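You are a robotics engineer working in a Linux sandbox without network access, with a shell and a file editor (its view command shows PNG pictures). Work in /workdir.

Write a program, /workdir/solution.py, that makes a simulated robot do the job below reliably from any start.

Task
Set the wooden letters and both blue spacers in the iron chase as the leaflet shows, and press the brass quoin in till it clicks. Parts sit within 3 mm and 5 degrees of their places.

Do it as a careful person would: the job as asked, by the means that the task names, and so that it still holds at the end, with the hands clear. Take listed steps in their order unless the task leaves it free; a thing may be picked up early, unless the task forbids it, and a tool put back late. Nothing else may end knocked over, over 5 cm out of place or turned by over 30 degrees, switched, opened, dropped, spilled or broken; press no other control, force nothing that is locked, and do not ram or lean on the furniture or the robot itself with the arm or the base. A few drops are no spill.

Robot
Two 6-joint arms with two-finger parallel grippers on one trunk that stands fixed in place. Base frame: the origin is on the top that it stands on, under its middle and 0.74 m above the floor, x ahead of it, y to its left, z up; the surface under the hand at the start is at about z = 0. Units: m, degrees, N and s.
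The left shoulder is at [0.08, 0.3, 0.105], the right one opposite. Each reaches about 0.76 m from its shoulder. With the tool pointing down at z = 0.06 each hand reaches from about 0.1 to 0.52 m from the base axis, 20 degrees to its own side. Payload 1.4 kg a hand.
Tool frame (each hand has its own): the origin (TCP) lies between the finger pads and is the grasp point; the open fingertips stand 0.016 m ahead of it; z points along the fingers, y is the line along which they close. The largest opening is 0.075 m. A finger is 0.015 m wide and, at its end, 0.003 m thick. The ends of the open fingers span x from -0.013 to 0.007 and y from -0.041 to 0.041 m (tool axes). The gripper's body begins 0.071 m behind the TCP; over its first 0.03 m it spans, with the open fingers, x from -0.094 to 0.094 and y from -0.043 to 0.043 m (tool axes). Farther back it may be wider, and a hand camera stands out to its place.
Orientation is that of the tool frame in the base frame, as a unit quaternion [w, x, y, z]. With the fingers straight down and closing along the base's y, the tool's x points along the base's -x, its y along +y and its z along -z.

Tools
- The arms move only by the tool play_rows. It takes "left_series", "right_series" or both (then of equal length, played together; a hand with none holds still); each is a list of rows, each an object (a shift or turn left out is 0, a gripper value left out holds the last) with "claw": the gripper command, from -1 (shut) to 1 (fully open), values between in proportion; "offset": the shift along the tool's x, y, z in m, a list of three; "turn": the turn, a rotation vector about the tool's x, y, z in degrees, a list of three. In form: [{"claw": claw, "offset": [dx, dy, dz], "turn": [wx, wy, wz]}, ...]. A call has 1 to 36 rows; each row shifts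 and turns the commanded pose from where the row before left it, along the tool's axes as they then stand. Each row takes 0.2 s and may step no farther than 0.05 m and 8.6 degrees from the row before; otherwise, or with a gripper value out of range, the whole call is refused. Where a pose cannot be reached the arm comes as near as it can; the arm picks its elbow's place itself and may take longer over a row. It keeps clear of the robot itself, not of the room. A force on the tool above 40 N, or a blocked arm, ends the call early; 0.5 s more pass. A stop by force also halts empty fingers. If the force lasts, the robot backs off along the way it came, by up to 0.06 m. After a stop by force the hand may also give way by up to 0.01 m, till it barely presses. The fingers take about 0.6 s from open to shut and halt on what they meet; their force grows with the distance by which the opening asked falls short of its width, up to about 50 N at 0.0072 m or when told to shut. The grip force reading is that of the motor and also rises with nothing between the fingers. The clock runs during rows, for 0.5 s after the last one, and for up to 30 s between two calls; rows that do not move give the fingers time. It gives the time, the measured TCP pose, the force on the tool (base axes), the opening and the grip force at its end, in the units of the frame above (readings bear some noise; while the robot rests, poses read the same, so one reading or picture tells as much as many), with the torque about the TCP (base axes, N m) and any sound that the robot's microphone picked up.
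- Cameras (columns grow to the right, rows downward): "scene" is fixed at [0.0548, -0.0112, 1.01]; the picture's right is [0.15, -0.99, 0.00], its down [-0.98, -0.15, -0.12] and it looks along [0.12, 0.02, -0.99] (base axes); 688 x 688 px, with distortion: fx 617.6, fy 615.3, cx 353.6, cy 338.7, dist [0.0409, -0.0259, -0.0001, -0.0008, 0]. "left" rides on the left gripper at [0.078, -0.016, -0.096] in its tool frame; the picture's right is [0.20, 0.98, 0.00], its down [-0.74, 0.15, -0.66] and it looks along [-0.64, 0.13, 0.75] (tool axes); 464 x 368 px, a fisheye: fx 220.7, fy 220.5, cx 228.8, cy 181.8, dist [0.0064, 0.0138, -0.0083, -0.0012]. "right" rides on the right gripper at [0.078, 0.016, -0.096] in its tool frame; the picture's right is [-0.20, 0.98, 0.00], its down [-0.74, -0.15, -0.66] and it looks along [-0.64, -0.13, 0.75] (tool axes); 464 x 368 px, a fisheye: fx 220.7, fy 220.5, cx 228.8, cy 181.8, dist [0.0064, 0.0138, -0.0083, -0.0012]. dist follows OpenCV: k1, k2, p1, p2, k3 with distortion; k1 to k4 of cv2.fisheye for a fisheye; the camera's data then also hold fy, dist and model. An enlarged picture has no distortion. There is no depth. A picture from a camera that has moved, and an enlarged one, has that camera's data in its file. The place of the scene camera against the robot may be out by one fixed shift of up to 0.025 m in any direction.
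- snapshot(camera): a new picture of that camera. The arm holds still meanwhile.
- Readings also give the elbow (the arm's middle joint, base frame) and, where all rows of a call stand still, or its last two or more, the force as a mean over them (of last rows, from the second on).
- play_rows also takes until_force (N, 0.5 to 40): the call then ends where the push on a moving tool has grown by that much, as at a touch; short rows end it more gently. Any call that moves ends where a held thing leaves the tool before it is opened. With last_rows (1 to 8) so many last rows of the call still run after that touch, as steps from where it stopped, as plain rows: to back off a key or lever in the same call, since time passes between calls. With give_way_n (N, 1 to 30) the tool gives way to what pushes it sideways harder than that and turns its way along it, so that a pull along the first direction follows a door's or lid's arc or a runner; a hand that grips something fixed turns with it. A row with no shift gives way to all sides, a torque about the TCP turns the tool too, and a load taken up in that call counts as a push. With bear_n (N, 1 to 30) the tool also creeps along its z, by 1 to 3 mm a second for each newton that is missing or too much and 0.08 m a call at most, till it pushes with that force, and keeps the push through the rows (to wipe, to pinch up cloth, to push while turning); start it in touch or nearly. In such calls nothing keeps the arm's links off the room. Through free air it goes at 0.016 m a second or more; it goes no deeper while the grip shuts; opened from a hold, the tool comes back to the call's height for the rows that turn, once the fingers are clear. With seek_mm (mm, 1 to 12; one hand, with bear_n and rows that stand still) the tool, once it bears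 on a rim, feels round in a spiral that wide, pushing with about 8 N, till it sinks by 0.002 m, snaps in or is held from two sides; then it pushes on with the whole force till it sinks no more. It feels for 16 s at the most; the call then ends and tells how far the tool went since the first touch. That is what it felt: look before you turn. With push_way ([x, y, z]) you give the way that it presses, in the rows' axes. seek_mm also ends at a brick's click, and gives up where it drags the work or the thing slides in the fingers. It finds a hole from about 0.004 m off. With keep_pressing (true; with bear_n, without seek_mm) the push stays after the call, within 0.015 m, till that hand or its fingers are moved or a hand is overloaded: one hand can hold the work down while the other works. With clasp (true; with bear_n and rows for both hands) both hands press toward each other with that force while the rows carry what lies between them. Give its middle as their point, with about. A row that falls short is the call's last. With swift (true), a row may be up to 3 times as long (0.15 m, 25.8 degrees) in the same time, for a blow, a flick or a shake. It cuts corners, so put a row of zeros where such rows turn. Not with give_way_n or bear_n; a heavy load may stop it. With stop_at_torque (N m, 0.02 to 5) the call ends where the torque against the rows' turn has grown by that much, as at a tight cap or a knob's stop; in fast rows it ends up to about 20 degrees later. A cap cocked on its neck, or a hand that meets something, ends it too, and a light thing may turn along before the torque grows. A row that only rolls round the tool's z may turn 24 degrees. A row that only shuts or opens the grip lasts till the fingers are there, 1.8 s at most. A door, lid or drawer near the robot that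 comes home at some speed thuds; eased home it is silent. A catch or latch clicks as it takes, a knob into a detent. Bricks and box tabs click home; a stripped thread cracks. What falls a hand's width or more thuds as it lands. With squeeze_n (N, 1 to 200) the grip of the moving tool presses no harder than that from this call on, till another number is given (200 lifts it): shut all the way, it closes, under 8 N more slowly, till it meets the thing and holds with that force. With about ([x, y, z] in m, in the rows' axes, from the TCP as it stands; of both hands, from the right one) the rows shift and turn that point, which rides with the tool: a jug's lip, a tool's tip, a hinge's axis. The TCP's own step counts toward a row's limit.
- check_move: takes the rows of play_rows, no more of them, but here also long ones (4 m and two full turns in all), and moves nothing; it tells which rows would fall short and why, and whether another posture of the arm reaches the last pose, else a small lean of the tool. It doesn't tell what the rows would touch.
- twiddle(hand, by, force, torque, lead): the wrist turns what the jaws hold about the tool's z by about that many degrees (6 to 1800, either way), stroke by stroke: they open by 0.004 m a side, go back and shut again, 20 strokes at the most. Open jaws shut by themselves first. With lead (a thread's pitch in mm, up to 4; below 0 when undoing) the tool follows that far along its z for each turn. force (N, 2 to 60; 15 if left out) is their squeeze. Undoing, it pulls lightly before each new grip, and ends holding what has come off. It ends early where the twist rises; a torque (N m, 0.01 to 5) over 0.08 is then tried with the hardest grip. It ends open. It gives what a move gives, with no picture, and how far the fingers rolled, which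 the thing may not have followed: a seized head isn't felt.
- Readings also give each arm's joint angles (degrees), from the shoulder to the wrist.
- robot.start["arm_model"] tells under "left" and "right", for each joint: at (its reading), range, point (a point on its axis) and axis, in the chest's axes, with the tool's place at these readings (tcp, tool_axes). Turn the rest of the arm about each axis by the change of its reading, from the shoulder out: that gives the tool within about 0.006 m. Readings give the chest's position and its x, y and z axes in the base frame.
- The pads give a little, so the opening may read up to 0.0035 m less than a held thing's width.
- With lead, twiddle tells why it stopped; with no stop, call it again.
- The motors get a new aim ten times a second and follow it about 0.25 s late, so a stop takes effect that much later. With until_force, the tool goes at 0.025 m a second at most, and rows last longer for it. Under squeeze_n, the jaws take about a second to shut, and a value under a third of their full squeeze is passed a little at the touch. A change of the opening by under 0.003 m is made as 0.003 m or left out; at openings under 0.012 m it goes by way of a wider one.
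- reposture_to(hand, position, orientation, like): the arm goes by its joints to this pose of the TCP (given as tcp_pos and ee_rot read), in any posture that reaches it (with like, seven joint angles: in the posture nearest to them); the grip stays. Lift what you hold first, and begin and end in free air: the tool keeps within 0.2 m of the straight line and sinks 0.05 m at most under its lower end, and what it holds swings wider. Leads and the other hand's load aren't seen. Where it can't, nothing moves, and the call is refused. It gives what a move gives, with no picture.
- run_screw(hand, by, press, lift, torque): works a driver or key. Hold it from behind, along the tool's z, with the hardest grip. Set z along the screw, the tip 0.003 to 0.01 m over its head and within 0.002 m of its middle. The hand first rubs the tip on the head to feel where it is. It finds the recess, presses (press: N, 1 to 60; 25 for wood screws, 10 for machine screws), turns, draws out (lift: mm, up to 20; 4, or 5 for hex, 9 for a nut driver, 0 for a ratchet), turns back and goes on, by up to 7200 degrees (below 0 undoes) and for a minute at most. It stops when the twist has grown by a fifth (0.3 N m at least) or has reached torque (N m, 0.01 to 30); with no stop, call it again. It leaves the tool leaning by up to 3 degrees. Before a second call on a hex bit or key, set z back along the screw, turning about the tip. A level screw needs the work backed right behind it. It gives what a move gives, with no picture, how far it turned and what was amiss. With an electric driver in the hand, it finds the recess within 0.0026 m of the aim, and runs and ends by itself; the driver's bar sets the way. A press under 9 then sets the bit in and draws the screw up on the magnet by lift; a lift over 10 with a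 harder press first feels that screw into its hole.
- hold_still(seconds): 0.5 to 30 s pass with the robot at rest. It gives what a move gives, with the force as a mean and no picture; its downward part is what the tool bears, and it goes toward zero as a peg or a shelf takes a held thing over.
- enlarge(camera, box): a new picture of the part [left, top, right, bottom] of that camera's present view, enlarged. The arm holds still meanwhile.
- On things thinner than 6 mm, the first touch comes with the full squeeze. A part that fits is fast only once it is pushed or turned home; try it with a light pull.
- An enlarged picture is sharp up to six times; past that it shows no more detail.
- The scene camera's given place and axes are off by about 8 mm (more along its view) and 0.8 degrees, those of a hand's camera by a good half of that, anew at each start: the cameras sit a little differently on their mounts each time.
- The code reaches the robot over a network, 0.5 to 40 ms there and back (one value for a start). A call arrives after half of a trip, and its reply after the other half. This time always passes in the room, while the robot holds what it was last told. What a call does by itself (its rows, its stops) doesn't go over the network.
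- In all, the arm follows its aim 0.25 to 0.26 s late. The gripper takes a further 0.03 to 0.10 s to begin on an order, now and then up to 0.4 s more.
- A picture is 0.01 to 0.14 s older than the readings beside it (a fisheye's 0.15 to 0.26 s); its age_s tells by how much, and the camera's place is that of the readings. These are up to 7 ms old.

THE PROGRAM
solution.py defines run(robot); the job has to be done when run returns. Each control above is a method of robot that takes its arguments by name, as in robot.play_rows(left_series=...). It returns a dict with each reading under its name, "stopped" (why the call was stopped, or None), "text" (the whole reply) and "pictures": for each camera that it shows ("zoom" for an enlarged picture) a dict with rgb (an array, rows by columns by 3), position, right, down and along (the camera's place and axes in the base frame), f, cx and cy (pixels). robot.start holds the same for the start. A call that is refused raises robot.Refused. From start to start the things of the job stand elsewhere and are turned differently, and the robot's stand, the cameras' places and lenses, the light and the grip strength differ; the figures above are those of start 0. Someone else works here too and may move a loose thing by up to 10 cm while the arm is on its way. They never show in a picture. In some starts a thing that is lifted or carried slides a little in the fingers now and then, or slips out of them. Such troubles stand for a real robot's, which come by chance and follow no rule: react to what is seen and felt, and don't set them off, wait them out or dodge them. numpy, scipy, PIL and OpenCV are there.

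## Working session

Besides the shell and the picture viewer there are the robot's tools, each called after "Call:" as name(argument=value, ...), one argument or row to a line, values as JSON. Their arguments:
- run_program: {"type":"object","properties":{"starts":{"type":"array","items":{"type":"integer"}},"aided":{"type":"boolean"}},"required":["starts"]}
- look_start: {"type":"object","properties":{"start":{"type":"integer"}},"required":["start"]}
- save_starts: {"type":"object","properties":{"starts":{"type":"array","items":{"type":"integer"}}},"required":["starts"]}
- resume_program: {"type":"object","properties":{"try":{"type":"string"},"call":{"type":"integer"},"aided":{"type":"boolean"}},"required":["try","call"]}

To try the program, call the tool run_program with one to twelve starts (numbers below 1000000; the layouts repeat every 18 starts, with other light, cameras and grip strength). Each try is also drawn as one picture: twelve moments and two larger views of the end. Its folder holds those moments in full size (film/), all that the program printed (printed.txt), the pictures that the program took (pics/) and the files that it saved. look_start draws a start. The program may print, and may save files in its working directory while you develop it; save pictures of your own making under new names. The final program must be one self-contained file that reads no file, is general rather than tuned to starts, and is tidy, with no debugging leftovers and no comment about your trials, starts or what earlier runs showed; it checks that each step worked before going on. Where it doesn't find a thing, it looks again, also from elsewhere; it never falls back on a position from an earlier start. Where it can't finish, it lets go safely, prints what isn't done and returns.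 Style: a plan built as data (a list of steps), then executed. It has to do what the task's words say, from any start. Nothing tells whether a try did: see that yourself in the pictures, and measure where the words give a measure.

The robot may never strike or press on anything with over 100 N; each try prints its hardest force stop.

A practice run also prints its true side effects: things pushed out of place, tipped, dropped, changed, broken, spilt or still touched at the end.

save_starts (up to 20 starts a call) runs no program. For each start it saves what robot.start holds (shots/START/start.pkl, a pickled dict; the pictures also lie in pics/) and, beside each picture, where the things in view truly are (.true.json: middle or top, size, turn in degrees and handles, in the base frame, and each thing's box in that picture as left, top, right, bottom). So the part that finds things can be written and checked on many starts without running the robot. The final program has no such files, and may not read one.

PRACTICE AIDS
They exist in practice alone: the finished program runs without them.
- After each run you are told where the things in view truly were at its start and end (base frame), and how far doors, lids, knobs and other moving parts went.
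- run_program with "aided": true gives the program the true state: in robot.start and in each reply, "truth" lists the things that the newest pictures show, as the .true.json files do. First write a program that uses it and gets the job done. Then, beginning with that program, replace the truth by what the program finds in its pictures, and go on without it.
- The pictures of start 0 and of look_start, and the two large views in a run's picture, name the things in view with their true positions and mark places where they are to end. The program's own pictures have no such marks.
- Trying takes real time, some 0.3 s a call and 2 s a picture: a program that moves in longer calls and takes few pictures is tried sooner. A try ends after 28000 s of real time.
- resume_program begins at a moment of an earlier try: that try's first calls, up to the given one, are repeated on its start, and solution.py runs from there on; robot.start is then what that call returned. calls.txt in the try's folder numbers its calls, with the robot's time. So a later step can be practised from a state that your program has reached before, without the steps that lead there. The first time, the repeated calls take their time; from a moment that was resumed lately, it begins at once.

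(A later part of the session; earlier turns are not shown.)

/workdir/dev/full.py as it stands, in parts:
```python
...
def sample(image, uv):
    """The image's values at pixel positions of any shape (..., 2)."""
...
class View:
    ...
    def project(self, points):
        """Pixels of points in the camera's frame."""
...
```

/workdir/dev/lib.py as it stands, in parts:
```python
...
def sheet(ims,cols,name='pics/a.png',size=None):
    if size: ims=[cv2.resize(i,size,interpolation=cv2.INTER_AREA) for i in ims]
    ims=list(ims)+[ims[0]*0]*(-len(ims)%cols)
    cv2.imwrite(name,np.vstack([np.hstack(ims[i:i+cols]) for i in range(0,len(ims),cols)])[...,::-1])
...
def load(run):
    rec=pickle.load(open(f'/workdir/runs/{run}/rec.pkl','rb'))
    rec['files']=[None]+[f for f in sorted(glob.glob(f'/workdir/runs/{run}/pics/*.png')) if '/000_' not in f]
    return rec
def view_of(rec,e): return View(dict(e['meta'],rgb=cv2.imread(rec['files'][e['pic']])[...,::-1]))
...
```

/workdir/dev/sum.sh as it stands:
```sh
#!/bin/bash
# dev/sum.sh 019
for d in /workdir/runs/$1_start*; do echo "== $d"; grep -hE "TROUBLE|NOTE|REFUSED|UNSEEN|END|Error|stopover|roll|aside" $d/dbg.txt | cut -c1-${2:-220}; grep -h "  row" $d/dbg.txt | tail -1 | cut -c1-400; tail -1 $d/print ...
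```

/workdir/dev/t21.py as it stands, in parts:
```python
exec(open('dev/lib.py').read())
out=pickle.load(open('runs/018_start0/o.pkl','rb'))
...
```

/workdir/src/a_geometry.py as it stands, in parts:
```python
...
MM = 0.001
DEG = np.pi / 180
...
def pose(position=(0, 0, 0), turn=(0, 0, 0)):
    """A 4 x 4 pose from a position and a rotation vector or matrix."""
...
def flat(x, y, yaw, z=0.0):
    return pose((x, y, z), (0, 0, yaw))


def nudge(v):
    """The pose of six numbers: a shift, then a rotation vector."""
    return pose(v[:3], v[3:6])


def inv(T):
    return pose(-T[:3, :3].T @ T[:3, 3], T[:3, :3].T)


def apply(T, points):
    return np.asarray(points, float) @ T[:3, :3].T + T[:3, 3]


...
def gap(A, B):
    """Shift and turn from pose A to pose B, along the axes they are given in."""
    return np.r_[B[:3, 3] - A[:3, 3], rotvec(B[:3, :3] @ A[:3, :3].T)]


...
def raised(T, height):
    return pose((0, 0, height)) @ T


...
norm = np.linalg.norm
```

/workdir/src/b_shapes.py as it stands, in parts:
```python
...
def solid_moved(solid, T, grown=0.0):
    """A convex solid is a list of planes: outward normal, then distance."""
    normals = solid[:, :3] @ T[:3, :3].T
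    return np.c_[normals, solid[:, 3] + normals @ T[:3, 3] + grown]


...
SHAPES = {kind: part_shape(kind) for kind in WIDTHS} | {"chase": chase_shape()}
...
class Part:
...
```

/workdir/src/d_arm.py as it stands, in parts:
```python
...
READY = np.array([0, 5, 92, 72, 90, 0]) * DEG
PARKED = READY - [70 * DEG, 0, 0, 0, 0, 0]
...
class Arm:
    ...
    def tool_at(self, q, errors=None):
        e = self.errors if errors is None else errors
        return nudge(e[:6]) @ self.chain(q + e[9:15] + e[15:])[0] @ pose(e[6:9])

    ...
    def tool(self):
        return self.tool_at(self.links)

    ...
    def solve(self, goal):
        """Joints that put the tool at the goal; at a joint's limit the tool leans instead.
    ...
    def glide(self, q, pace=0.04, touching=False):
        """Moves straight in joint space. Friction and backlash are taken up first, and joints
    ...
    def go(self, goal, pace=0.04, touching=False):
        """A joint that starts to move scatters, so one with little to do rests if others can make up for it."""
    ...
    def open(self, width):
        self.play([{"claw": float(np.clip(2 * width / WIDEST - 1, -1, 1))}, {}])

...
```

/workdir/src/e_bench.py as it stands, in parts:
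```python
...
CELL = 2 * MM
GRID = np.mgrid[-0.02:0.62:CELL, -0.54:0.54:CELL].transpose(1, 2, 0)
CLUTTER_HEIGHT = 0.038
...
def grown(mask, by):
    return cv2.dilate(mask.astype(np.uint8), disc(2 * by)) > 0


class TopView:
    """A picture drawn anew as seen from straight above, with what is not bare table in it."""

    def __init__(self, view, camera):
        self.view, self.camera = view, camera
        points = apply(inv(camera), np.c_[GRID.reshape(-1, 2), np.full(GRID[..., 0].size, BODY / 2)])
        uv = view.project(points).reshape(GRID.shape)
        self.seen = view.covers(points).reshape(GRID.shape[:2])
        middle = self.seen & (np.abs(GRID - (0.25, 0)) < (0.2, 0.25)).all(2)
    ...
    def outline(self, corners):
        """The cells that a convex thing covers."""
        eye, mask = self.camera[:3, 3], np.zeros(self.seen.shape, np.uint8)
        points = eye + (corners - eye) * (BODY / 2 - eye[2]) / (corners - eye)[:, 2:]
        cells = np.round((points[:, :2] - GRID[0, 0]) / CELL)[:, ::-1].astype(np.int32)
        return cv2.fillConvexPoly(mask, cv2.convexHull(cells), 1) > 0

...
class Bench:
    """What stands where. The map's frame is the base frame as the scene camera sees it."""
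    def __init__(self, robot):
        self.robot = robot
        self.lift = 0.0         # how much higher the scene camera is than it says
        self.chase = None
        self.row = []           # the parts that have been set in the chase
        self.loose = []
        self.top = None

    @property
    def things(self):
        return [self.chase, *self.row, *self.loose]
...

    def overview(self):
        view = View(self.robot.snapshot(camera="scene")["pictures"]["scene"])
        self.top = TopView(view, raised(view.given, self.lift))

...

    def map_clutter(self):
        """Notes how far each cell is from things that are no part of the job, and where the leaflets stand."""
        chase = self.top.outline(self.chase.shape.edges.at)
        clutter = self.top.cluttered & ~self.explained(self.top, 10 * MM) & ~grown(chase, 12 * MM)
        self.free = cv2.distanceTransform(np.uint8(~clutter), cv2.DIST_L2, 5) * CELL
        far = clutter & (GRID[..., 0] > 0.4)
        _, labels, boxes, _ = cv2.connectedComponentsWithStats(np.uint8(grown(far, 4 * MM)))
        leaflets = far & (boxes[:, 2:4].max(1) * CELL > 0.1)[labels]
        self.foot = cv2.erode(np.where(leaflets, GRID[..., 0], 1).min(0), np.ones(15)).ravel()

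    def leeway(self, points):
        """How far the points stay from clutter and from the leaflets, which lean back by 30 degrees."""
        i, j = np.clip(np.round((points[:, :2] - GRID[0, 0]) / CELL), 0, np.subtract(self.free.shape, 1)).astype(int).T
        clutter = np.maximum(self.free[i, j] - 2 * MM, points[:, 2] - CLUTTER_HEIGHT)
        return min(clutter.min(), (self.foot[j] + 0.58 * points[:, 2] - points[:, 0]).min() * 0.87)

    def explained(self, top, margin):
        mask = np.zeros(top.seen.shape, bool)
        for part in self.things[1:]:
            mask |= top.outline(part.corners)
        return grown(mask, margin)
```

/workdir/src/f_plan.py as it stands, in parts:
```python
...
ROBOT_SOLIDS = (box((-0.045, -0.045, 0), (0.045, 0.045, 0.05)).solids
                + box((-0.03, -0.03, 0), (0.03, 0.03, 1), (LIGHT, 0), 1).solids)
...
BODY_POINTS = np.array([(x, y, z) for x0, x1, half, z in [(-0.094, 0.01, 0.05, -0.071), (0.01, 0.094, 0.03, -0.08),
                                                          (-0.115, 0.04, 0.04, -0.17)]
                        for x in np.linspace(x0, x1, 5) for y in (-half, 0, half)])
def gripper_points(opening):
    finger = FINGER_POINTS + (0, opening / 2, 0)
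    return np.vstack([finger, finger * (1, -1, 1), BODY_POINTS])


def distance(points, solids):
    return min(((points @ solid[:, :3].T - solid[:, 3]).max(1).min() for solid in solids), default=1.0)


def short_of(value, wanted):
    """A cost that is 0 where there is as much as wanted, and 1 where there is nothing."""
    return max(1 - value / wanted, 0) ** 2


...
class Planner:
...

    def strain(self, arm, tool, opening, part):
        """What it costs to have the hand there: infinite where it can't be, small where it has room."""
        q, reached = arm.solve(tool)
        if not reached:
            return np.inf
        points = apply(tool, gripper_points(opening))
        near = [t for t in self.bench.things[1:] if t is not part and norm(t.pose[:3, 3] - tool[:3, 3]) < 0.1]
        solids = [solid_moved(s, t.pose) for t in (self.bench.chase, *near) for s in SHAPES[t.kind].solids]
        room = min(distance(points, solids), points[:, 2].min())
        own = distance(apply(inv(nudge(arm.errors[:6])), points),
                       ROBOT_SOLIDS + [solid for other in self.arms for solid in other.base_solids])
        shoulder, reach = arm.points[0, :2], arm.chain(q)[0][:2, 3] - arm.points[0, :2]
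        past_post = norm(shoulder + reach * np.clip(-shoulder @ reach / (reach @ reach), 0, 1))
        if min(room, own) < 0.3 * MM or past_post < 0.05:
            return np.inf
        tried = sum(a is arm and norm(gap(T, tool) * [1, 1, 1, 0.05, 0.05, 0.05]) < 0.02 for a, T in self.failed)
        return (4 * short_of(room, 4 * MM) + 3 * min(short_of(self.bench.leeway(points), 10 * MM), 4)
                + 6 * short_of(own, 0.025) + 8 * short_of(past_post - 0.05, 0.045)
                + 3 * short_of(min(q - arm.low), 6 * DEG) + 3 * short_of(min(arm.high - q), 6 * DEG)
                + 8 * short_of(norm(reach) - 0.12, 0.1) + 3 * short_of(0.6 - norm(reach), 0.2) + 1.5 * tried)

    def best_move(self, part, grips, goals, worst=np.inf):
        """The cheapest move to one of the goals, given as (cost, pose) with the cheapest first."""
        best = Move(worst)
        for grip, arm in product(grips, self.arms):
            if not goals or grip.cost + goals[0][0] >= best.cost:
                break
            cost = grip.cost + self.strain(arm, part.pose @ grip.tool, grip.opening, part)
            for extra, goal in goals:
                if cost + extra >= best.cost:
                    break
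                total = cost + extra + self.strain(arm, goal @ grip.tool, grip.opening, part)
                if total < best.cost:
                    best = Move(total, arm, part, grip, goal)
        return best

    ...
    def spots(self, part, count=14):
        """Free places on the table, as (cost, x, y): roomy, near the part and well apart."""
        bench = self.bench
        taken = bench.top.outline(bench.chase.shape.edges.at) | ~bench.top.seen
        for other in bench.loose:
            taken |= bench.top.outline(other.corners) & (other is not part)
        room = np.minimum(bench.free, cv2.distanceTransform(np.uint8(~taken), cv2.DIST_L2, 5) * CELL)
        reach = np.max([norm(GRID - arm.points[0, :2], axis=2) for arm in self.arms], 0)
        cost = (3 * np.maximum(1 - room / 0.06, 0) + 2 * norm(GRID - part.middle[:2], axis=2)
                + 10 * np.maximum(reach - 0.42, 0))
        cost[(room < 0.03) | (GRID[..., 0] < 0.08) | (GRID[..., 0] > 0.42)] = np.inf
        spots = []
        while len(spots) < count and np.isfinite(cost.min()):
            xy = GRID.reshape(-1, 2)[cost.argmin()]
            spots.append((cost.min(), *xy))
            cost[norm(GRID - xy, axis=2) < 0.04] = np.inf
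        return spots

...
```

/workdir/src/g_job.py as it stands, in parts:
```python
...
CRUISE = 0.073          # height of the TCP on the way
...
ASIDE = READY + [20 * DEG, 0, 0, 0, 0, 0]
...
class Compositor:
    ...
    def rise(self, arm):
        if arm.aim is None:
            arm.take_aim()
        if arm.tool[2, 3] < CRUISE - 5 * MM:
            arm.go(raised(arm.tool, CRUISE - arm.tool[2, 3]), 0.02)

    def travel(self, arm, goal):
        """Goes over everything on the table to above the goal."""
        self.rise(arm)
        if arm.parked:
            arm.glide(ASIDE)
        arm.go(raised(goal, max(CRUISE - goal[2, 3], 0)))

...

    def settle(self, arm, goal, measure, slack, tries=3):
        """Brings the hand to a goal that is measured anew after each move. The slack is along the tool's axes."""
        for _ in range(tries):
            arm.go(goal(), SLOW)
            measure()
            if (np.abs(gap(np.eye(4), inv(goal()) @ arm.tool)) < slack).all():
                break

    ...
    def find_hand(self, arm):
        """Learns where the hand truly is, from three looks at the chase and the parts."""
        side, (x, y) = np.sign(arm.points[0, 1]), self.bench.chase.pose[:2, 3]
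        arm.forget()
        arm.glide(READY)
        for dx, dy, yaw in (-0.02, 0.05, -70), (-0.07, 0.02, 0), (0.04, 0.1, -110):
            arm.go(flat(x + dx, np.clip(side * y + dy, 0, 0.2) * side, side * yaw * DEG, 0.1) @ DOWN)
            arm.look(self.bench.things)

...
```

Call:
run_program(
  starts=[0,1,2,4],
  aided=true,
)

```text
start 0: the program ran to its end; ended at 660 s after 473 calls; force stops 0; side effects: none; picture: runs/019_start0/film.png
truly, at the start (base frame, m): blue spacer middle [0.284, 0.251, 0.01], turned 19.0 degrees; letter e block middle [0.191, 0.077, 0.012], turned 171.0 degrees; letter l block middle [0.418, -0.203, 0.012], turned -24.0 degrees; letter i block middle [0.352, 0.095, 0.012], turned 142.0 degrees; letter g block middle [0.395, 0.251, 0.012], turned -27.0 degrees; letter a block middle [0.395, -0.008, 0.012], turned 11.0 degrees; letter r block middle [0.081, -0.152, 0.012], turned 77.0 degrees; letter f block middle [0.137, 0.092, 0.012], turned -81.0 degrees; blue spacer middle [0.39, -0.265, 0.01], turned 73.0 degrees; spring quoin middle [0.379, -0.104, 0.01], turned -112.0 degrees; paper fence middle [0.427, 0.36, 0.008], turned -90.0 degrees; thumb nut middle [0.342, 0.355, 0.008], turned -90.0 degrees; bearing block middle [0.348, 0.42, 0.018], turned -88.0 degrees; bearing cap middle [0.442, 0.42, 0.008], turned -93.0 degrees; thumb nut middle [0.257, 0.355, 0.008], turned -90.0 degrees; bearing block middle [0.256, 0.42, 0.018], turned -92.0 degrees
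truly, at the end (base frame, m): blue spacer middle [0.277, 0.128, 0.016], turned -90.0 degrees; letter e block middle [0.277, 0.106, 0.018], turned -90.0 degrees; letter l block middle [0.277, 0.085, 0.018], turned -90.0 degrees; letter i block middle [0.277, 0.07, 0.018], turned 90.0 degrees; letter g block middle [0.277, 0.05, 0.018], turned -90.0 degrees; letter a block middle [0.277, 0.022, 0.018], turned -90.0 degrees; letter r block middle [0.277, -0.005, 0.018], turned -90.0 degrees; letter f block middle [0.277, -0.027, 0.018], turned -90.0 degrees; blue spacer middle [0.277, -0.047, 0.016], turned 90.0 degrees; spring quoin middle [0.277, -0.069, 0.016], turned -90.0 degrees; bearing block middle [0.256, 0.48, 0.018], turned -92.0 degrees; bearing block middle [0.256, 0.42, 0.018], turned -92.0 degrees; bearing block middle [0.348, 0.48, 0.018], turned -88.0 degrees; bearing block middle [0.348, 0.42, 0.018], turned -88.0 degrees; thumb nut middle [0.257, 0.355, 0.008], turned -90.0 degrees; thumb nut middle [0.342, 0.355, 0.008], turned -90.0 degrees
Done.

start 1: the program ran to its end; ended at 606 s after 426 calls; force stops 0; side effects: none; picture: runs/019_start1/film.png
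truly, at the start (base frame, m): blue spacer middle [0.387, 0.202, 0.01], turned -156.0 degrees; letter e block middle [0.436, 0.051, 0.012], turned -17.0 degrees; letter l block middle [0.203, -0.013, 0.012], turned 153.0 degrees; letter i block middle [0.302, -0.359, 0.012], turned -42.0 degrees; letter g block middle [0.115, 0.138, 0.012], turned 7.0 degrees; letter a block middle [0.421, -0.087, 0.012], turned -41.0 degrees; letter r block middle [0.414, -0.155, 0.012], turned 147.0 degrees; letter f block middle [0.153, -0.121, 0.012], turned -39.0 degrees; blue spacer middle [0.396, -0.273, 0.01], turned 151.0 degrees; spring quoin middle [0.283, -0.26, 0.01], turned -129.0 degrees; bearing block middle [0.348, 0.32, 0.018], turned -88.0 degrees; paper fence middle [0.427, 0.26, 0.008], turned -90.0 degrees; bearing cap middle [0.442, 0.32, 0.008], turned -93.0 degrees; thumb nut middle [0.342, 0.255, 0.008], turned -90.0 degrees; bearing block middle [0.348, 0.38, 0.018], turned -88.0 degrees; bearing cap middle [0.442, 0.38, 0.008], turned -93.0 degrees
truly, at the end (base frame, m): blue spacer middle [0.277, -0.146, 0.016], turned 90.0 degrees; letter e block middle [0.277, 0.006, 0.018], turned -90.0 degrees; letter l block middle [0.277, -0.014, 0.018], turned -90.0 degrees; letter i block middle [0.277, -0.03, 0.018], turned 90.0 degrees; letter g block middle [0.277, -0.05, 0.018], turned -90.0 degrees; letter a block middle [0.277, -0.078, 0.018], turned -90.0 degrees; letter r block middle [0.277, -0.105, 0.018], turned -90.0 degrees; letter f block middle [0.277, -0.126, 0.018], turned -90.0 degrees; blue spacer middle [0.277, 0.028, 0.016], turned -90.0 degrees; spring quoin middle [0.277, -0.169, 0.016], turned -90.0 degrees; bearing block middle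 [0.256, 0.38, 0.018], turned -92.0 degrees; bearing block middle [0.256, 0.32, 0.018], turned -92.0 degrees; bearing block middle [0.348, 0.38, 0.018], turned -88.0 degrees; bearing block middle [0.348, 0.32, 0.018], turned -88.0 degrees; thumb nut middle [0.257, 0.255, 0.008], turned -90.0 degrees; bearing cap middle [0.442, 0.38, 0.008], turned -93.0 degrees
Done.

start 2: the program ran to its end; ended at 652 s after 447 calls; force stops 0; side effects: gummer leaflet was pushed out of place; picture: runs/019_start2/film.png
truly, at the start (base frame, m): blue spacer middle [0.373, 0.196, 0.01], turned -157.0 degrees; letter e block middle [0.387, 0.138, 0.012], turned 46.0 degrees; letter l block middle [0.357, -0.338, 0.012], turned 175.0 degrees; letter i block middle [0.387, -0.158, 0.012], turned -57.0 degrees; letter g block middle [0.208, 0.218, 0.012], turned 66.0 degrees; letter a block middle [0.174, -0.021, 0.012], turned 54.0 degrees; letter r block middle [0.24, -0.28, 0.012], turned -79.0 degrees; letter f block middle [0.371, 0.046, 0.012], turned 168.0 degrees; blue spacer middle [0.364, -0.06, 0.01], turned 146.0 degrees; spring quoin middle [0.264, -0.206, 0.01], turned -73.0 degrees; paper fence middle [0.427, 0.31, 0.008], turned -90.0 degrees; thumb nut middle [0.342, 0.305, 0.008], turned -90.0 degrees; bearing block middle [0.348, 0.37, 0.018], turned -88.0 degrees; bearing cap middle [0.442, 0.37, 0.008], turned -93.0 degrees; bearing block middle [0.348, 0.43, 0.018], turned -88.0 degrees; thumb nut middle [0.257, 0.305, 0.008], turned -90.0 degrees
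truly, at the end (base frame, m): blue spacer middle [0.277, 0.078, 0.016], turned 90.0 degrees; letter e block middle [0.277, 0.056, 0.018], turned -90.0 degrees; letter l block middle [0.277, 0.036, 0.018], turned -90.0 degrees; letter i block middle [0.277, 0.02, 0.018], turned -90.0 degrees; letter g block middle [0.277, 0.0, 0.018], turned -90.0 degrees; letter a block middle [0.277, -0.028, 0.018], turned -90.0 degrees; letter r block middle [0.277, -0.055, 0.018], turned -90.0 degrees; letter f block middle [0.277, -0.076, 0.018], turned -90.0 degrees; blue spacer middle [0.277, -0.097, 0.016], turned 90.0 degrees; spring quoin middle [0.277, -0.119, 0.016], turned -90.0 degrees; bearing block middle [0.256, 0.43, 0.018], turned -92.0 degrees; bearing block middle [0.256, 0.37, 0.018], turned -92.0 degrees; bearing block middle [0.348, 0.43, 0.018], turned -88.0 degrees; bearing block middle [0.348, 0.37, 0.018], turned -88.0 degrees; thumb nut middle [0.257, 0.305, 0.008], turned -90.0 degrees; bearing cap middle [0.442, 0.43, 0.008], turned -93.0 degrees
set the L in place 3: the L is not where it was
Done.

start 4: the program ran to its end; ended at 331 s after 300 calls; force stops 0; side effects: none; picture: runs/019_start4/film.png
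truly, at the start (base frame, m): blue spacer middle [0.309, -0.024, 0.01], turned 151.0 degrees; letter e block middle [0.454, 0.184, 0.012], turned 64.0 degrees; letter l block middle [0.13, 0.082, 0.012], turned -93.0 degrees; letter i block middle [0.123, -0.159, 0.012], turned 105.0 degrees; letter g block middle [0.296, 0.154, 0.012], turned -143.0 degrees; letter a block middle [0.201, -0.257, 0.012], turned 3.0 degrees; letter r block middle [0.306, -0.154, 0.012], turned -74.0 degrees; letter f block middle [0.104, 0.004, 0.012], turned -50.0 degrees; blue spacer middle [0.333, -0.233, 0.01], turned 62.0 degrees; spring quoin middle [0.377, -0.096, 0.01], turned -91.0 degrees; bearing cap middle [0.392, 0.32, 0.008], turned -93.0 degrees; paper fence middle [0.377, 0.26, 0.008], turned -90.0 degrees; bearing cap middle [0.392, 0.38, 0.008], turned -93.0 degrees; bearing block middle [0.298, 0.32, 0.018], turned -88.0 degrees; thumb nut middle [0.292, 0.255, 0.008], turned -90.0 degrees; bearing block middle [0.298, 0.38, 0.018], turned -88.0 degrees
truly, at the end (base frame, m): blue spacer middle [0.227, 0.028, 0.016], turned 90.0 degrees; letter e block middle [0.227, 0.006, 0.018], turned -90.0 degrees; letter l block middle [0.227, -0.015, 0.018], turned -90.0 degrees; letter i block middle [0.227, -0.03, 0.018], turned 90.0 degrees; letter g block middle [0.227, -0.05, 0.018], turned -90.0 degrees; letter r block middle [0.279, -0.186, 0.012], turned -68.0 degrees; letter f block middle [0.104, 0.004, 0.012], turned -50.0 degrees; bearing block middle [0.206, 0.38, 0.018], turned -92.0 degrees; bearing block middle [0.298, 0.38, 0.018], turned -88.0 degrees; bearing block middle [0.206, 0.32, 0.018], turned -92.0 degrees; leaflet middle [0.284, -0.354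, 0.036], turned -77.0 degrees; bearing block middle [0.298, 0.32, 0.018], turned -88.0 degrees; bearing cap middle [0.392, 0.38, 0.008], turned -93.0 degrees; thumb nut middle [0.207, 0.255, 0.008], turned -90.0 degrees; bearing cap middle [0.392, 0.32, 0.008], turned -93.0 degrees; thumb nut middle [0.292, 0.255, 0.008], turned -90.0 degrees
set the A in place 6: the A was not found
set the A in place 6: the A was not found
set the A in place 6: the A was not found
set the A in place 6: the A was not found
set the A in place 6: the A was not found
set the A in place 6: the A was not found
set the A in place 6: the A was not found
set the A in place 6: the A was not found
set the A in place 6: the A was not found
set the A in place 6: the A was not found
set the A in place 6: the A was not found
set the A in place 6: the A was not found
Not done: set the A in place 6, set the R in place 7, set the F in place 8, set the spacer in place 9, set the quoin in place 10, press the quoin in
```

View /workdir/runs/019_start4/film.png

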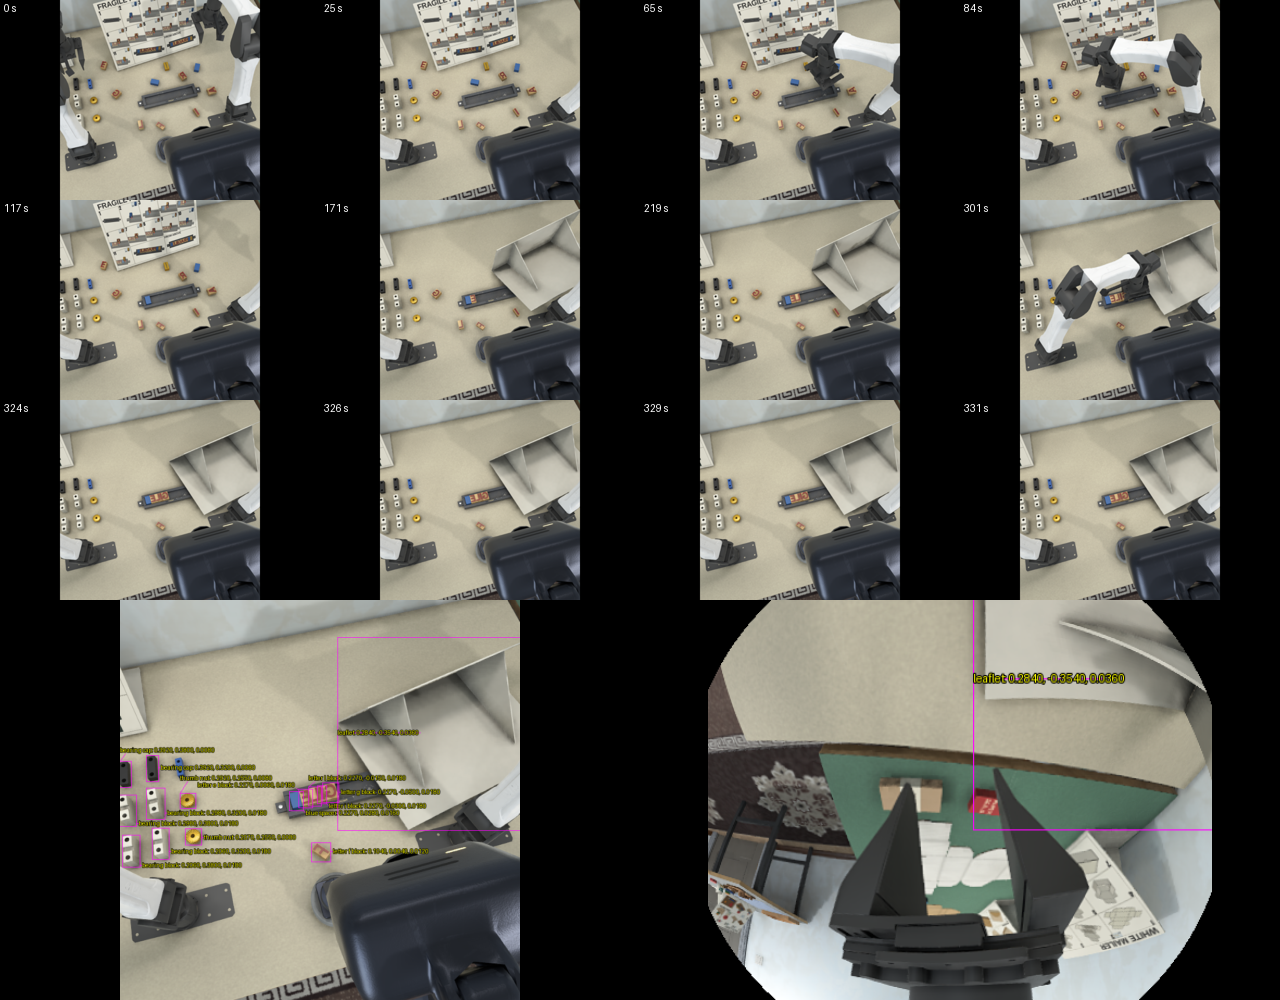

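View /workdir/runs/019_start2/film.png

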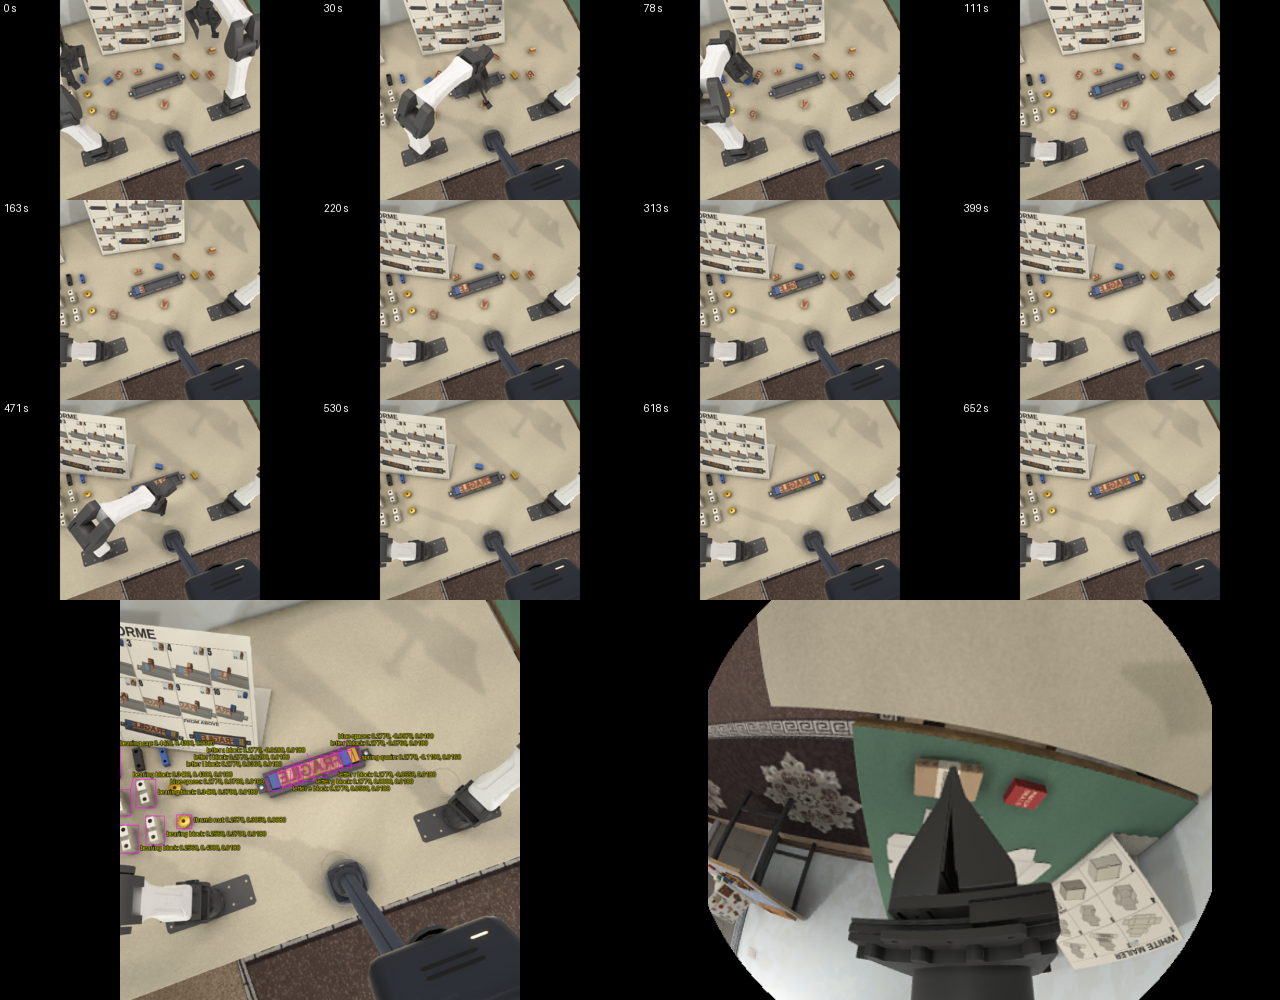

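```bash
cd /workdir && dev/sum.sh 019 | grep -v "was not found" | uniq | head -60; python3 - <<'E'
import json,glob
for s in range(18):
    seen={}
    for c in ('scene','left','right'):
        t=json.load(open(f'/workdir/shots/{s}/pics/000_{c}.true.json'))
        t=t['things'] if isinstance(t,dict) else t
        for x in t:
            if 'leaflet' in x['name']: seen[x['name']]=(x['centre'],x.get('size'),x.get('yaw'))
    print(s,seen)
E
```

```text
== /workdir/runs/019_start0
[126 169.2 p64] PLAN 2 L stopover right cost 0.53 0.0 w 20 from [ 425.8  -182.48    0.  ] -24 to [192. -56.   0.] 0 t 1.5
[303 403.7 p141] PLAN 6 R stopover left cost 2.24 0.0 w 25 from [  88.5  -136.55    0.  ] 77 to [142. -76.   0.] 180 t 1.7
[467 648.7 p203] NOTE play_rows None ['heard: snap']
[473 660.0 p205] END 377 26
[473 660.0 p205]   row [('spacer', 0.98, 0.3, 0.2), ('E', 0.94, 0.4, 0.2), ('L', 0.69, 0.5, -0.0), ('I', 0.74, 0.3, 0.2), ('G', 0.83, 0.4, 0.2), ('A', 0.82, 0.2, -0.1), ('R', 0.85, 0.1, -0.4), ('F', 0.84, -0.1, -0.0), ('spacer', 0.74, 0.4, 0.2), ('quoin', 0.74, 0.6, -0.0)]
Done.
== /workdir/runs/019_start1
[420 595.6 p188] NOTE play_rows None ['heard: snap']
[426 606.0 p190] END 341 24
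[426 606.0 p190]   row [('spacer', 0.94, 0.3, 0.3), ('E', 0.89, 0.3, -0.0), ('L', 0.68, 0.1, -0.4), ('I', 0.74, -0.0, 0.0), ('G', 0.84, 0.1, -0.2), ('A', 0.82, -0.3, 0.1), ('R', 0.85, -0.3, -0.1), ('F', 1.0, -0.7, -0.2), ('spacer', 0.93, 0.3, -0.3), ('quoin', 0.98, 0.5, 0.1)]
Done.
== /workdir/runs/019_start2
[119 170.8 p59] TROUBLE the L is not where it was
[136 197.0 p66] NOTE play_rows None ['the right forearm leant on something, up to 8 N']
[217 312.8 p100] PLAN 5 A stopover left cost 0.0 0.0 w 29 from [185.92 -16.9    0.  ] 55 to [186. -16.   0.] 0 t 1.3
[312 445.6 p140] PLAN 7 F stopover left cost 0.71 0.0 w 18 from [356.62  67.88   0.  ] -170 to [196.  68.   0.] 150 t 1.0
[441 640.4 p189] NOTE play_rows None ['heard: snap']
[447 651.5 p191] END 363 26
[447 651.5 p191]   row [('spacer', 0.65, -0.4, -0.1), ('E', 0.83, -0.1, 0.1), ('L', 0.67, -0.2, -0.1), ('I', 0.71, -0.4, 0.1), ('G', 0.85, -0.3, 0.3), ('A', 0.79, -0.6, 0.3), ('R', 0.83, -0.7, -0.1), ('F', 0.93, -0.8, 0.2), ('spacer', 0.88, 0.2, -0.0), ('quoin', 0.99, 0.3, -0.0)]
Done.
== /workdir/runs/019_start4
[ 96 142.6 p52] NOTE play_rows None ['the right upper arm leant on something, up to 9 N']
[123 170.8 p66]   UNSEEN [('spring quoin', [0.301, -0.166, 0.01], -158.0, 0)]
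[162 219.3 p84]   UNSEEN [('letter a block', [0.201, -0.257, 0.012], 3.0, 0), ('letter r block', [0.279, -0.186, 0.012], -68.0, 0), ('spring quoin', [0.301, -0.166, 0.01], -158.0, 0)]
[201 269.4 p102]   UNSEEN [('letter r block', [0.279, -0.186, 0.012], -68.0, 0), ('spring quoin', [0.301, -0.166, 0.01], -158.0, 0)]
[240 320.4 p120]   UNSEEN [('letter r block', [0.279, -0.186, 0.012], -68.0, 0), ('spring quoin', [0.301, -0.166, 0.01], -158.0, 0)]
[245 320.4 p125]   UNSEEN [('letter r block', [0.279, -0.186, 0.012], -68.0, 0), ('spring quoin', [0.301, -0.166, 0.01], -158.0, 0)]
[250 320.4 p130]   UNSEEN [('letter r block', [0.279, -0.186, 0.012], -68.0, 0), ('spring quoin', [0.301, -0.166, 0.01], -158.0, 0)]
[255 320.4 p135]   UNSEEN [('letter r block', [0.279, -0.186, 0.012], -68.0, 0), ('spring quoin', [0.301, -0.166, 0.01], -158.0, 0)]
[260 320.4 p140]   UNSEEN [('letter r block', [0.279, -0.186, 0.012], -68.0, 0), ('spring quoin', [0.301, -0.166, 0.01], -158.0, 0)]
[265 320.4 p145]   UNSEEN [('letter r block', [0.279, -0.186, 0.012], -68.0, 0), ('spring quoin', [0.301, -0.166, 0.01], -158.0, 0)]
[270 320.4 p150]   UNSEEN [('letter r block', [0.279, -0.186, 0.012], -68.0, 0), ('spring quoin', [0.301, -0.166, 0.01], -158.0, 0)]
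[275 320.4 p155]   UNSEEN [('letter r block', [0.279, -0.186, 0.012], -68.0, 0), ('spring quoin', [0.301, -0.166, 0.01], -158.0, 0)]
[280 320.4 p160]   UNSEEN [('letter r block', [0.279, -0.186, 0.012], -68.0, 0), ('spring quoin', [0.301, -0.166, 0.01], -158.0, 0)]
[285 320.4 p165]   UNSEEN [('letter r block', [0.279, -0.186, 0.012], -68.0, 0), ('spring quoin', [0.301, -0.166, 0.01], -158.0, 0)]
[290 320.4 p170]   UNSEEN [('letter r block', [0.279, -0.186, 0.012], -68.0, 0), ('spring quoin', [0.301, -0.166, 0.01], -158.0, 0)]
[295 320.4 p175]   UNSEEN [('letter r block', [0.279, -0.186, 0.012], -68.0, 0), ('spring quoin', [0.301, -0.166, 0.01], -158.0, 0)]
[300 320.4 p180]   UNSEEN [('letter r block', [0.279, -0.186, 0.012], -68.0, 0), ('spring quoin', [0.301, -0.166, 0.01], -158.0, 0)]
[300 320.4 p180] END 270 30
[300 320.4 p180]   row [('spacer', 0.9, 0.4, 0.2), ('E', 0.76, 0.5, 0.1), ('L', 0.75, 0.4, 0.4), ('I', 0.72, 0.3, 0.4), ('G', 0.94, 0.4, 0.5)]
Not done: set the A in place 6, set the R in place 7, set the F in place 8, set the spacer in place 9, set the quoin in place 10, press the quoin in
0 {}
1 {}
2 {}
3 {}
4 {}
5 {'leaflet': ([0.583, 0.167, 0.133], [0.42, 0.193, 0.265], -84.0)}
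6 {}
7 {}
8 {}
9 {}
10 {}
11 {}
12 {'leaflet': ([0.559, 0.119, 0.133], [0.42, 0.193, 0.265], -97.0)}
13 {'leaflet': ([0.613, 0.124, 0.133], [0.42, 0.193, 0.265], -92.0)}
14 {}
15 {}
16 {}
17 {}
```

```bash
cd /workdir && awk -F'[][ ]+' '$2>=86 && $2<=100' runs/019_start4/dbg.txt | cut -c1-200; echo; awk -F'[][ ]+' '$2>=114 && $2<=140' runs/019_start2/dbg.txt | grep -v locate| cut -c1-200; ls runs/019_start2/pics | grep png | sed -n 60,76p
```

```text
[ 86 126.5 p48]   locate l 0.95 [ 4.88 -4.54  0.29 -0.   -0.09 -0.04]
[ 86 126.5 p48]   see E [-0.01 -0.01  0.    0.    0.   -0.26]
[ 87 128.9 p48]   go l [450.93 196.65  44.13] miss [ 0.23 -0.18  0.21  0.13  0.27  0.1 ] F [1.8, -0.3, 1.1]
[ 88 128.9 p49]   locate l 0.95 [-0.02 -0.31 -0.34  0.04  0.1  -0.09]
[ 88 128.9 p49]   see E [0.01 0.03 0.   0.   0.   0.15]
[ 89 131.1 p49]   go l [450.94 196.67  28.13] miss [-1.68  0.11 -1.75  0.32  0.14  0.22] F [1.2, -0.4, 0.3]
[ 90 131.1 p50]   locate l 0.96 [ 0.33  0.48 -0.36  0.08  0.05  0.03]
[ 90 131.1 p50]   see E [-0.02  0.01  0.    0.    0.   -0.03]
[ 91 132.8 p50]   go l [450.92 196.68  28.13] miss [-0.28  0.63 -0.27 -0.84  0.26  0.87] F [0.4, -1.6, 0.1]
[ 92 132.8 p51]   locate l 0.95 [-0.25 -0.07 -0.09 -0.01  0.12  0.02]
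[ 92 132.8 p51]   see E [ 0.02 -0.    0.    0.    0.   -0.09]
[ 93 134.5 p51]   open 0 34.9 53.6
[ 94 136.8 p51]   go l [450.09 197.    73.  ] miss [-0.98 -0.13 -2.59  0.05  0.57  0.01] F [0.4, -0.1, -2.1]
[ 95 136.8 p52]   locate l 0.96 [ 0.32  0.06  0.26 -0.02 -0.07  0.03]
[ 95 136.8 p52]   held E 1.0 slid [0. 0. 0. 0. 0. 0.] in chase [-255.04  225.28   42.97] [ -0.49  -0.08 -25.28] TRUE err [-0.83  1.44 -0.63] yaw 0.8 tilt 1
[ 96 142.6 p52] NOTE play_rows None ['the right upper arm leant on something, up to 9 N']
[ 96 142.6 p52]   go l [224.72  14.79  73.  ] miss [-0.41 -0.44 -0.71 -0.09  0.18  0.17] F [0.7, -1.9, -0.2]
[ 97 142.6 p53]   locate l 0.75 [ 0.5  -1.33 -0.87 -0.29 -0.05  0.04]
[ 97 142.6 p53]   held E 1.0 slid [0. 0. 0. 0. 0. 0.] in chase [-68.43   0.04  43.74] [-0.13 -0.37  0.21] TRUE err [ 0.05 -0.33 -0.86] yaw 0.3 tilt 1
[ 98 144.8 p53]   go l [224.72  14.79  60.1 ] miss [-0.02 -0.65  0.41 -0.37  0.02  0.19] F [1.8, -1.9, 1.4]
[ 99 144.8 p54]   locate l 0.76 [ 0.34 -0.35 -0.04 -0.05 -0.06 -0.03]
[ 99 144.8 p54]   held E 1.0 slid [0. 0. 0. 0. 0. 0.] in chase [-69.18   0.35  32.78] [ 0.04 -0.42  0.16] TRUE err [ 0.33 -0.57 -0.82] yaw 0.2 tilt 1
[100 147.1 p54]   go l [224.72  14.79  46.1 ] miss [-0.25  0.48  0.68 -0.56 -0.11  0.16] F [0.5, -2.0, 0.1]

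[115 162.6 p58] SURVEY loose [('G', 0.94), ('R', 0.89), ('quoin', 0.99), ('L', 0.97), ('spacer', 0.87), ('F', 0.93), ('I', 0.99), ('A', 0.84)]
[115 162.6 p58]   row [('spacer', 0.53, -0.3, -0.2), ('E', 0.75, 0.2, 0.1)]
[115 162.6 p58] PLAN 2 L direct right cost 0.0 0.0 w 36 from [ 374.08 -332.77    0.  ] 176 to [288.11  35.12   6.  ] -89 t 0.0
[116 163.9 p58]   open 48.0 48.099999999999994 0.1
[118 170.8 p58]   go r [ 371.09 -332.57   73.  ] miss [-0.85 -0.8   1.7  -0.16 -0.09  0.18] F [0.8, 0.5, 2.5]
[119 170.8 p59] TROUBLE the L is not where it was
[124 176.7 p62] SURVEY loose [('G', 0.94), ('R', 0.89), ('quoin', 0.99), ('spacer', 0.87), ('F', 0.93), ('I', 0.99), ('A', 0.84), ('L', 0.97)]
[124 176.7 p62]   row [('spacer', 0.53, -0.3, -0.3), ('E', 0.74, 0.2, 0.1)]
[124 176.7 p62] PLAN 2 L direct right cost 0.0 0.0 w 36 from [ 462.77 -323.19    0.  ] -176 to [288.11  35.12   6.  ] -89 t 0.0
[125 177.9 p62]   open 48.0 48.099999999999994 0.0
[127 184.9 p62]   go r [ 459.78 -323.4    73.  ] miss [-2.24 -0.47  1.28 -0.06 -0.11 -0.28] F [-5.4, 0.5, -1.6]
[128 184.9 p63]   see L [ 0.    0.01  0.    0.    0.   -0.11]
[129 187.3 p63]   go r [ 459.78 -323.38   43.5 ] miss [-0.27 -0.12  1.11  0.19 -1.15 -0.23] F [1.7, 0.1, 0.9]
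[130 187.3 p64]   see L [0.   0.02 0.   0.   0.   0.17]
[131 189.5 p64]   go r [ 459.78 -323.36   27.5 ] miss [-0.53  0.53  0.14  0.6   0.66 -0.44] F [-1.7, -0.7, 0.1]
[132 189.5 p65]   see L [-0.05  0.    0.    0.    0.   -0.35]
[133 190.7 p65]   open 0 34.9 53.5
[134 193.0 p65]   go r [ 459.79 -322.71   73.  ] miss [ 1.2  -0.08  2.64  0.06  1.04  0.01] F [-3.8, 1.0, -2.2]
[135 193.0 p66]   held L 1.0 slid [0. 0. 0. 0. 0. 0.] in chase [309.81 171.11  48.21] [ -1.29   0.01 -87.1 ] TRUE err [ 5.38  0.76 -1.39] yaw 0.7 tilt 1
[136 197.0 p66] NOTE play_rows None ['the right forearm leant on something, up to 8 N']
[136 197.0 p66]   go r [288.15  32.22  73.  ] miss [-0.3   1.63 -0.62 -0.51  0.58  0.42] F [1.0, -0.3, 1.1]
[137 197.0 p67]   held L 1.0 slid [0. 0. 0. 0. 0. 0.] in chase [-52.01  -2.84  44.32] [-0.71 -0.63  0.65] TRUE err [-1.94  0.26 -0.29] yaw 0.5 tilt 1
[138 199.2 p67]   go r [288.15  32.22  59.91] miss [ 0.6   1.26  1.78 -0.34  0.53  0.19] F [-0.1, 2.4, 1.7]
[139 199.2 p68]   held L 1.0 slid [0. 0. 0. 0. 0. 0.] in chase [-50.35   2.31  34.08] [-0.32 -0.45  0.09] TRUE err [-1.84 -0.37 -0.52] yaw 0.9 tilt 0
[140 201.4 p68]   go r [288.15  32.22  45.91] miss [ 1.03  0.32  1.93 -0.15  0.44 -0.58] F [1.2, 1.6, 1.5]
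134_scene.png
135_zoom.png
139_right.png
143_scene.png
144_zoom.png
145_zoom.png
149_right.png
152_right.png
154_right.png
157_right.png
159_right.png
162_right.png
164_right.png
166_right.png
168_right.png
170_right.png
177_scene.png
```

```bash
cd /workdir && python3 - <<'E'
p='src/e_bench.py';s=open(p).read()
a=s.index('    def map_clutter(self):');b=s.index('    def explained(')
s=s[:a]+'''    def map_clutter(self):
        """Notes how far each cell is from things that are no part of the job, and from the leaflets."""
        chase = self.top.outline(self.chase.shape.edges.at)
        clutter = self.top.cluttered & ~self.explained(self.top, 10 * MM) & ~grown(chase, 12 * MM)
        self.to_clutter = distance_to(clutter)
        far = clutter & (GRID[..., 0] > self.chase.pose[0, 3] + 0.12)
        _, labels, boxes, _ = cv2.connectedComponentsWithStats(np.uint8(grown(far, 4 * MM)))
        leaflets = far & (boxes[:, 2:4].max(1) * CELL > 0.1)[labels]
        self.to_leaflet = distance_to(np.cumsum(leaflets, 0) > 0)

    def leeway(self, points):
        """How far the points stay from clutter, and from the leaflets, which lean back by 30 degrees."""
        clutter = np.maximum(look_up(self.to_clutter, points) - 2 * MM, points[:, 2] - CLUTTER_HEIGHT)
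        leaflet = look_up(self.to_leaflet, points - np.outer(points[:, 2], (0.58, 0, 0)))
        return clutter.min(), leaflet.min()

'''+s[b:]
s=s.replace('''class TopView:''','''def distance_to(mask):
    return cv2.distanceTransform(np.uint8(~mask), cv2.DIST_L2, 5) * CELL


def look_up(chart, points):
    i, j = np.clip(np.round((points[:, :2] - GRID[0, 0]) / CELL), 0, np.subtract(chart.shape, 1)).astype(int).T
    return chart[i, j]


class TopView:''')
open(p,'w').write(s)

p='src/f_plan.py';s=open(p).read()
s=s.replace("np.minimum(bench.free, cv2.distanceTransform(np.uint8(~taken), cv2.DIST_L2, 5) * CELL)","np.min([bench.to_clutter, bench.to_leaflet - 0.02, distance_to(taken)], 0)")
s=s.replace('''                                                          (-0.115, 0.04, 0.04, -0.17)]''','''                                                          (-0.115, 0.04, 0.04, -0.17), (-0.05, 0.05, 0.05, -0.27)]''')
a=s.index('    def strain(');b=s.index('    def best_move')
s=s[:a]+'''    def clear_of_robot(self, arm, points):
        """How far the hand's points stay from the robot's bases and post, and how far the arm does."""
        points = apply(inv(nudge(arm.errors[:6])), points)
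        shoulder, reach = arm.points[0, :2], points[:, :2].mean(0) - arm.points[0, :2]
        past_post = norm(shoulder + reach * np.clip(-shoulder @ reach / (reach @ reach), 0, 1)) - 0.05
        return distance(points, ROBOT_SOLIDS + [solid for other in self.arms for solid in other.base_solids]), past_post

    def strain(self, arm, tool, opening, part):
        """What it costs to have the hand there: infinite where it can't be, small where it has room."""
        q, reached = arm.solve(tool)
        if not reached:
            return np.inf
        points = apply(tool, gripper_points(opening))
        near = [t for t in self.bench.things[1:] if t is not part and norm(t.pose[:3, 3] - tool[:3, 3]) < 0.1]
        solids = [solid_moved(s, t.pose) for t in (self.bench.chase, *near) for s in SHAPES[t.kind].solids]
        room = min(distance(points, solids), points[:, 2].min())
        (clutter, leaflet), (own, past_post) = self.bench.leeway(points), self.clear_of_robot(arm, points)
        if min(room, leaflet, own, past_post) < 0.3 * MM:
            return np.inf
        reach = norm(tool[:2, 3] - arm.points[0, :2])
        tried = sum(a is arm and norm(gap(T, tool) * [1, 1, 1, 0.05, 0.05, 0.05]) < 0.02 for a, T in self.failed)
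        return (4 * short_of(room, 4 * MM) + 3 * short_of(clutter, 10 * MM) + 8 * short_of(leaflet, 0.025)
                + 6 * short_of(own, 0.025) + 8 * short_of(past_post, 0.045)
                + 3 * short_of(min(q - arm.low), 6 * DEG) + 3 * short_of(min(arm.high - q), 6 * DEG)
                + 8 * short_of(reach - 0.12, 0.1) + 3 * short_of(0.6 - reach, 0.2) + 1.5 * tried)

    def route(self, arm, q):
        """Joints to pass on the way to q. The arm folds in at either end as far as it must to stay clear."""
        shape = np.vstack([gripper_points(arm.opening)[::3], BODY_POINTS] + ([arm.held.corners] if arm.held else []))

        def room(q):
            points = apply(arm.tool_at(q), shape)
            return np.r_[self.bench.leeway(points)[1], self.clear_of_robot(arm, points), points[:, 2].min() - 0.015]

        wanted, options = np.minimum(0.9 * np.minimum(room(arm.links), room(q)), 0.03), []
        for folds in product((0, 0.5, 1), repeat=2):
            stops = [end + fold * (READY - end) * [0, 1, 1, 1, 1, 0] for end, fold in zip((arm.links, q), folds) if fold]
            path = [arm.links, *stops, q]
            least = np.min([room(q) for a, b in zip(path, path[1:]) for q in np.linspace(a, b, 14)], 0)
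            options.append((np.maximum(wanted - least, 0) @ (3, 1, 1, 1) + 1e-4 * sum(folds), stops))
            if not options[-1][0]:
                break
        return min(options, key=lambda option: option[0])[1]

'''+s[b:]
open(p,'w').write(s)

p='src/g_job.py';s=open(p).read()
a=s.index('    def travel(');b=s.index('    def settle(')
s=s[:a]+'''    def head_for(self, arm, q):
        """Goes up, and on to where the way to the joints q is straight and free."""
        self.rise(arm)
        if arm.parked:
            arm.glide(ASIDE)
        for stop in self.planner.route(arm, q) if self.bench.surveyed else []:
            arm.glide(stop)

    def travel(self, arm, goal):
        """Goes over everything on the table to above the goal."""
        above = raised(goal, max(CRUISE - goal[2, 3], 0))
        self.head_for(arm, arm.solve(above)[0])
        arm.go(above)

    def park(self, arm):
        if not arm.parked:
            folded = np.r_[min(arm.links[0], ASIDE[0]), READY[1:]]
            self.head_for(arm, folded)
            arm.glide(folded)
            arm.glide(PARKED)

'''+s[b:]
s=s.replace('''        arm.glide(READY)
        for dx, dy, yaw in (-0.02, 0.05, -70), (-0.07, 0.02, 0), (0.04, 0.1, -110):
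            arm.go(flat(''','''        for dx, dy, yaw in (-0.02, 0.05, -70), (-0.07, 0.02, 0), (0.04, 0.1, -110):
            self.travel(arm, flat(''')
open(p,'w').write(s)
p='src/e_bench.py';s=open(p).read()
s=s.replace('''        self.top = None

    @property
    def things''','''        self.top = self.to_clutter = self.to_leaflet = None

    @property
    def surveyed(self):
        return self.to_leaflet is not None

    @property
    def things''')
open(p,'w').write(s)
E
cat > dev/t22.py <<'E'
exec(open('dev/lib.py').read())
import os
ims=[]
for run in sys.argv[1:]:
    rec=load(run);e=[z for z in rec['zooms'] if z.get('overview') and z['things']]
    b=Bench(None);b.top=TopView(view_of(rec,e[0]),e[0]['camera'])
    th=[Part(*t) for t in [z for z in rec['looks']][0]['things']];b.chase=th[0];b.loose=th[1:];b.map_clutter()
    pts=apply(inv(b.top.camera),np.c_[GRID.reshape(-1,2),np.full(GRID[...,0].size,0.01)])
    im=sample(b.top.view.rgb,b.top.view.project(pts).reshape(GRID.shape)).copy();im[~b.top.seen]=0
    im[b.to_clutter==0]=im[b.to_clutter==0]*0.5+[0,0,120]
    im[(b.to_leaflet>0)&(b.to_leaflet<0.003)]=(255,0,0)
    im=im[::-1,::-1].copy();cv2.putText(im,run,(5,310),0,0.5,(255,255,0),1);ims.append(im)
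sheet(ims,3)
E
python3 dev/t22.py 019_start0 019_start1 019_start2 019_start4 012_start3
```

```text
(no output)
```

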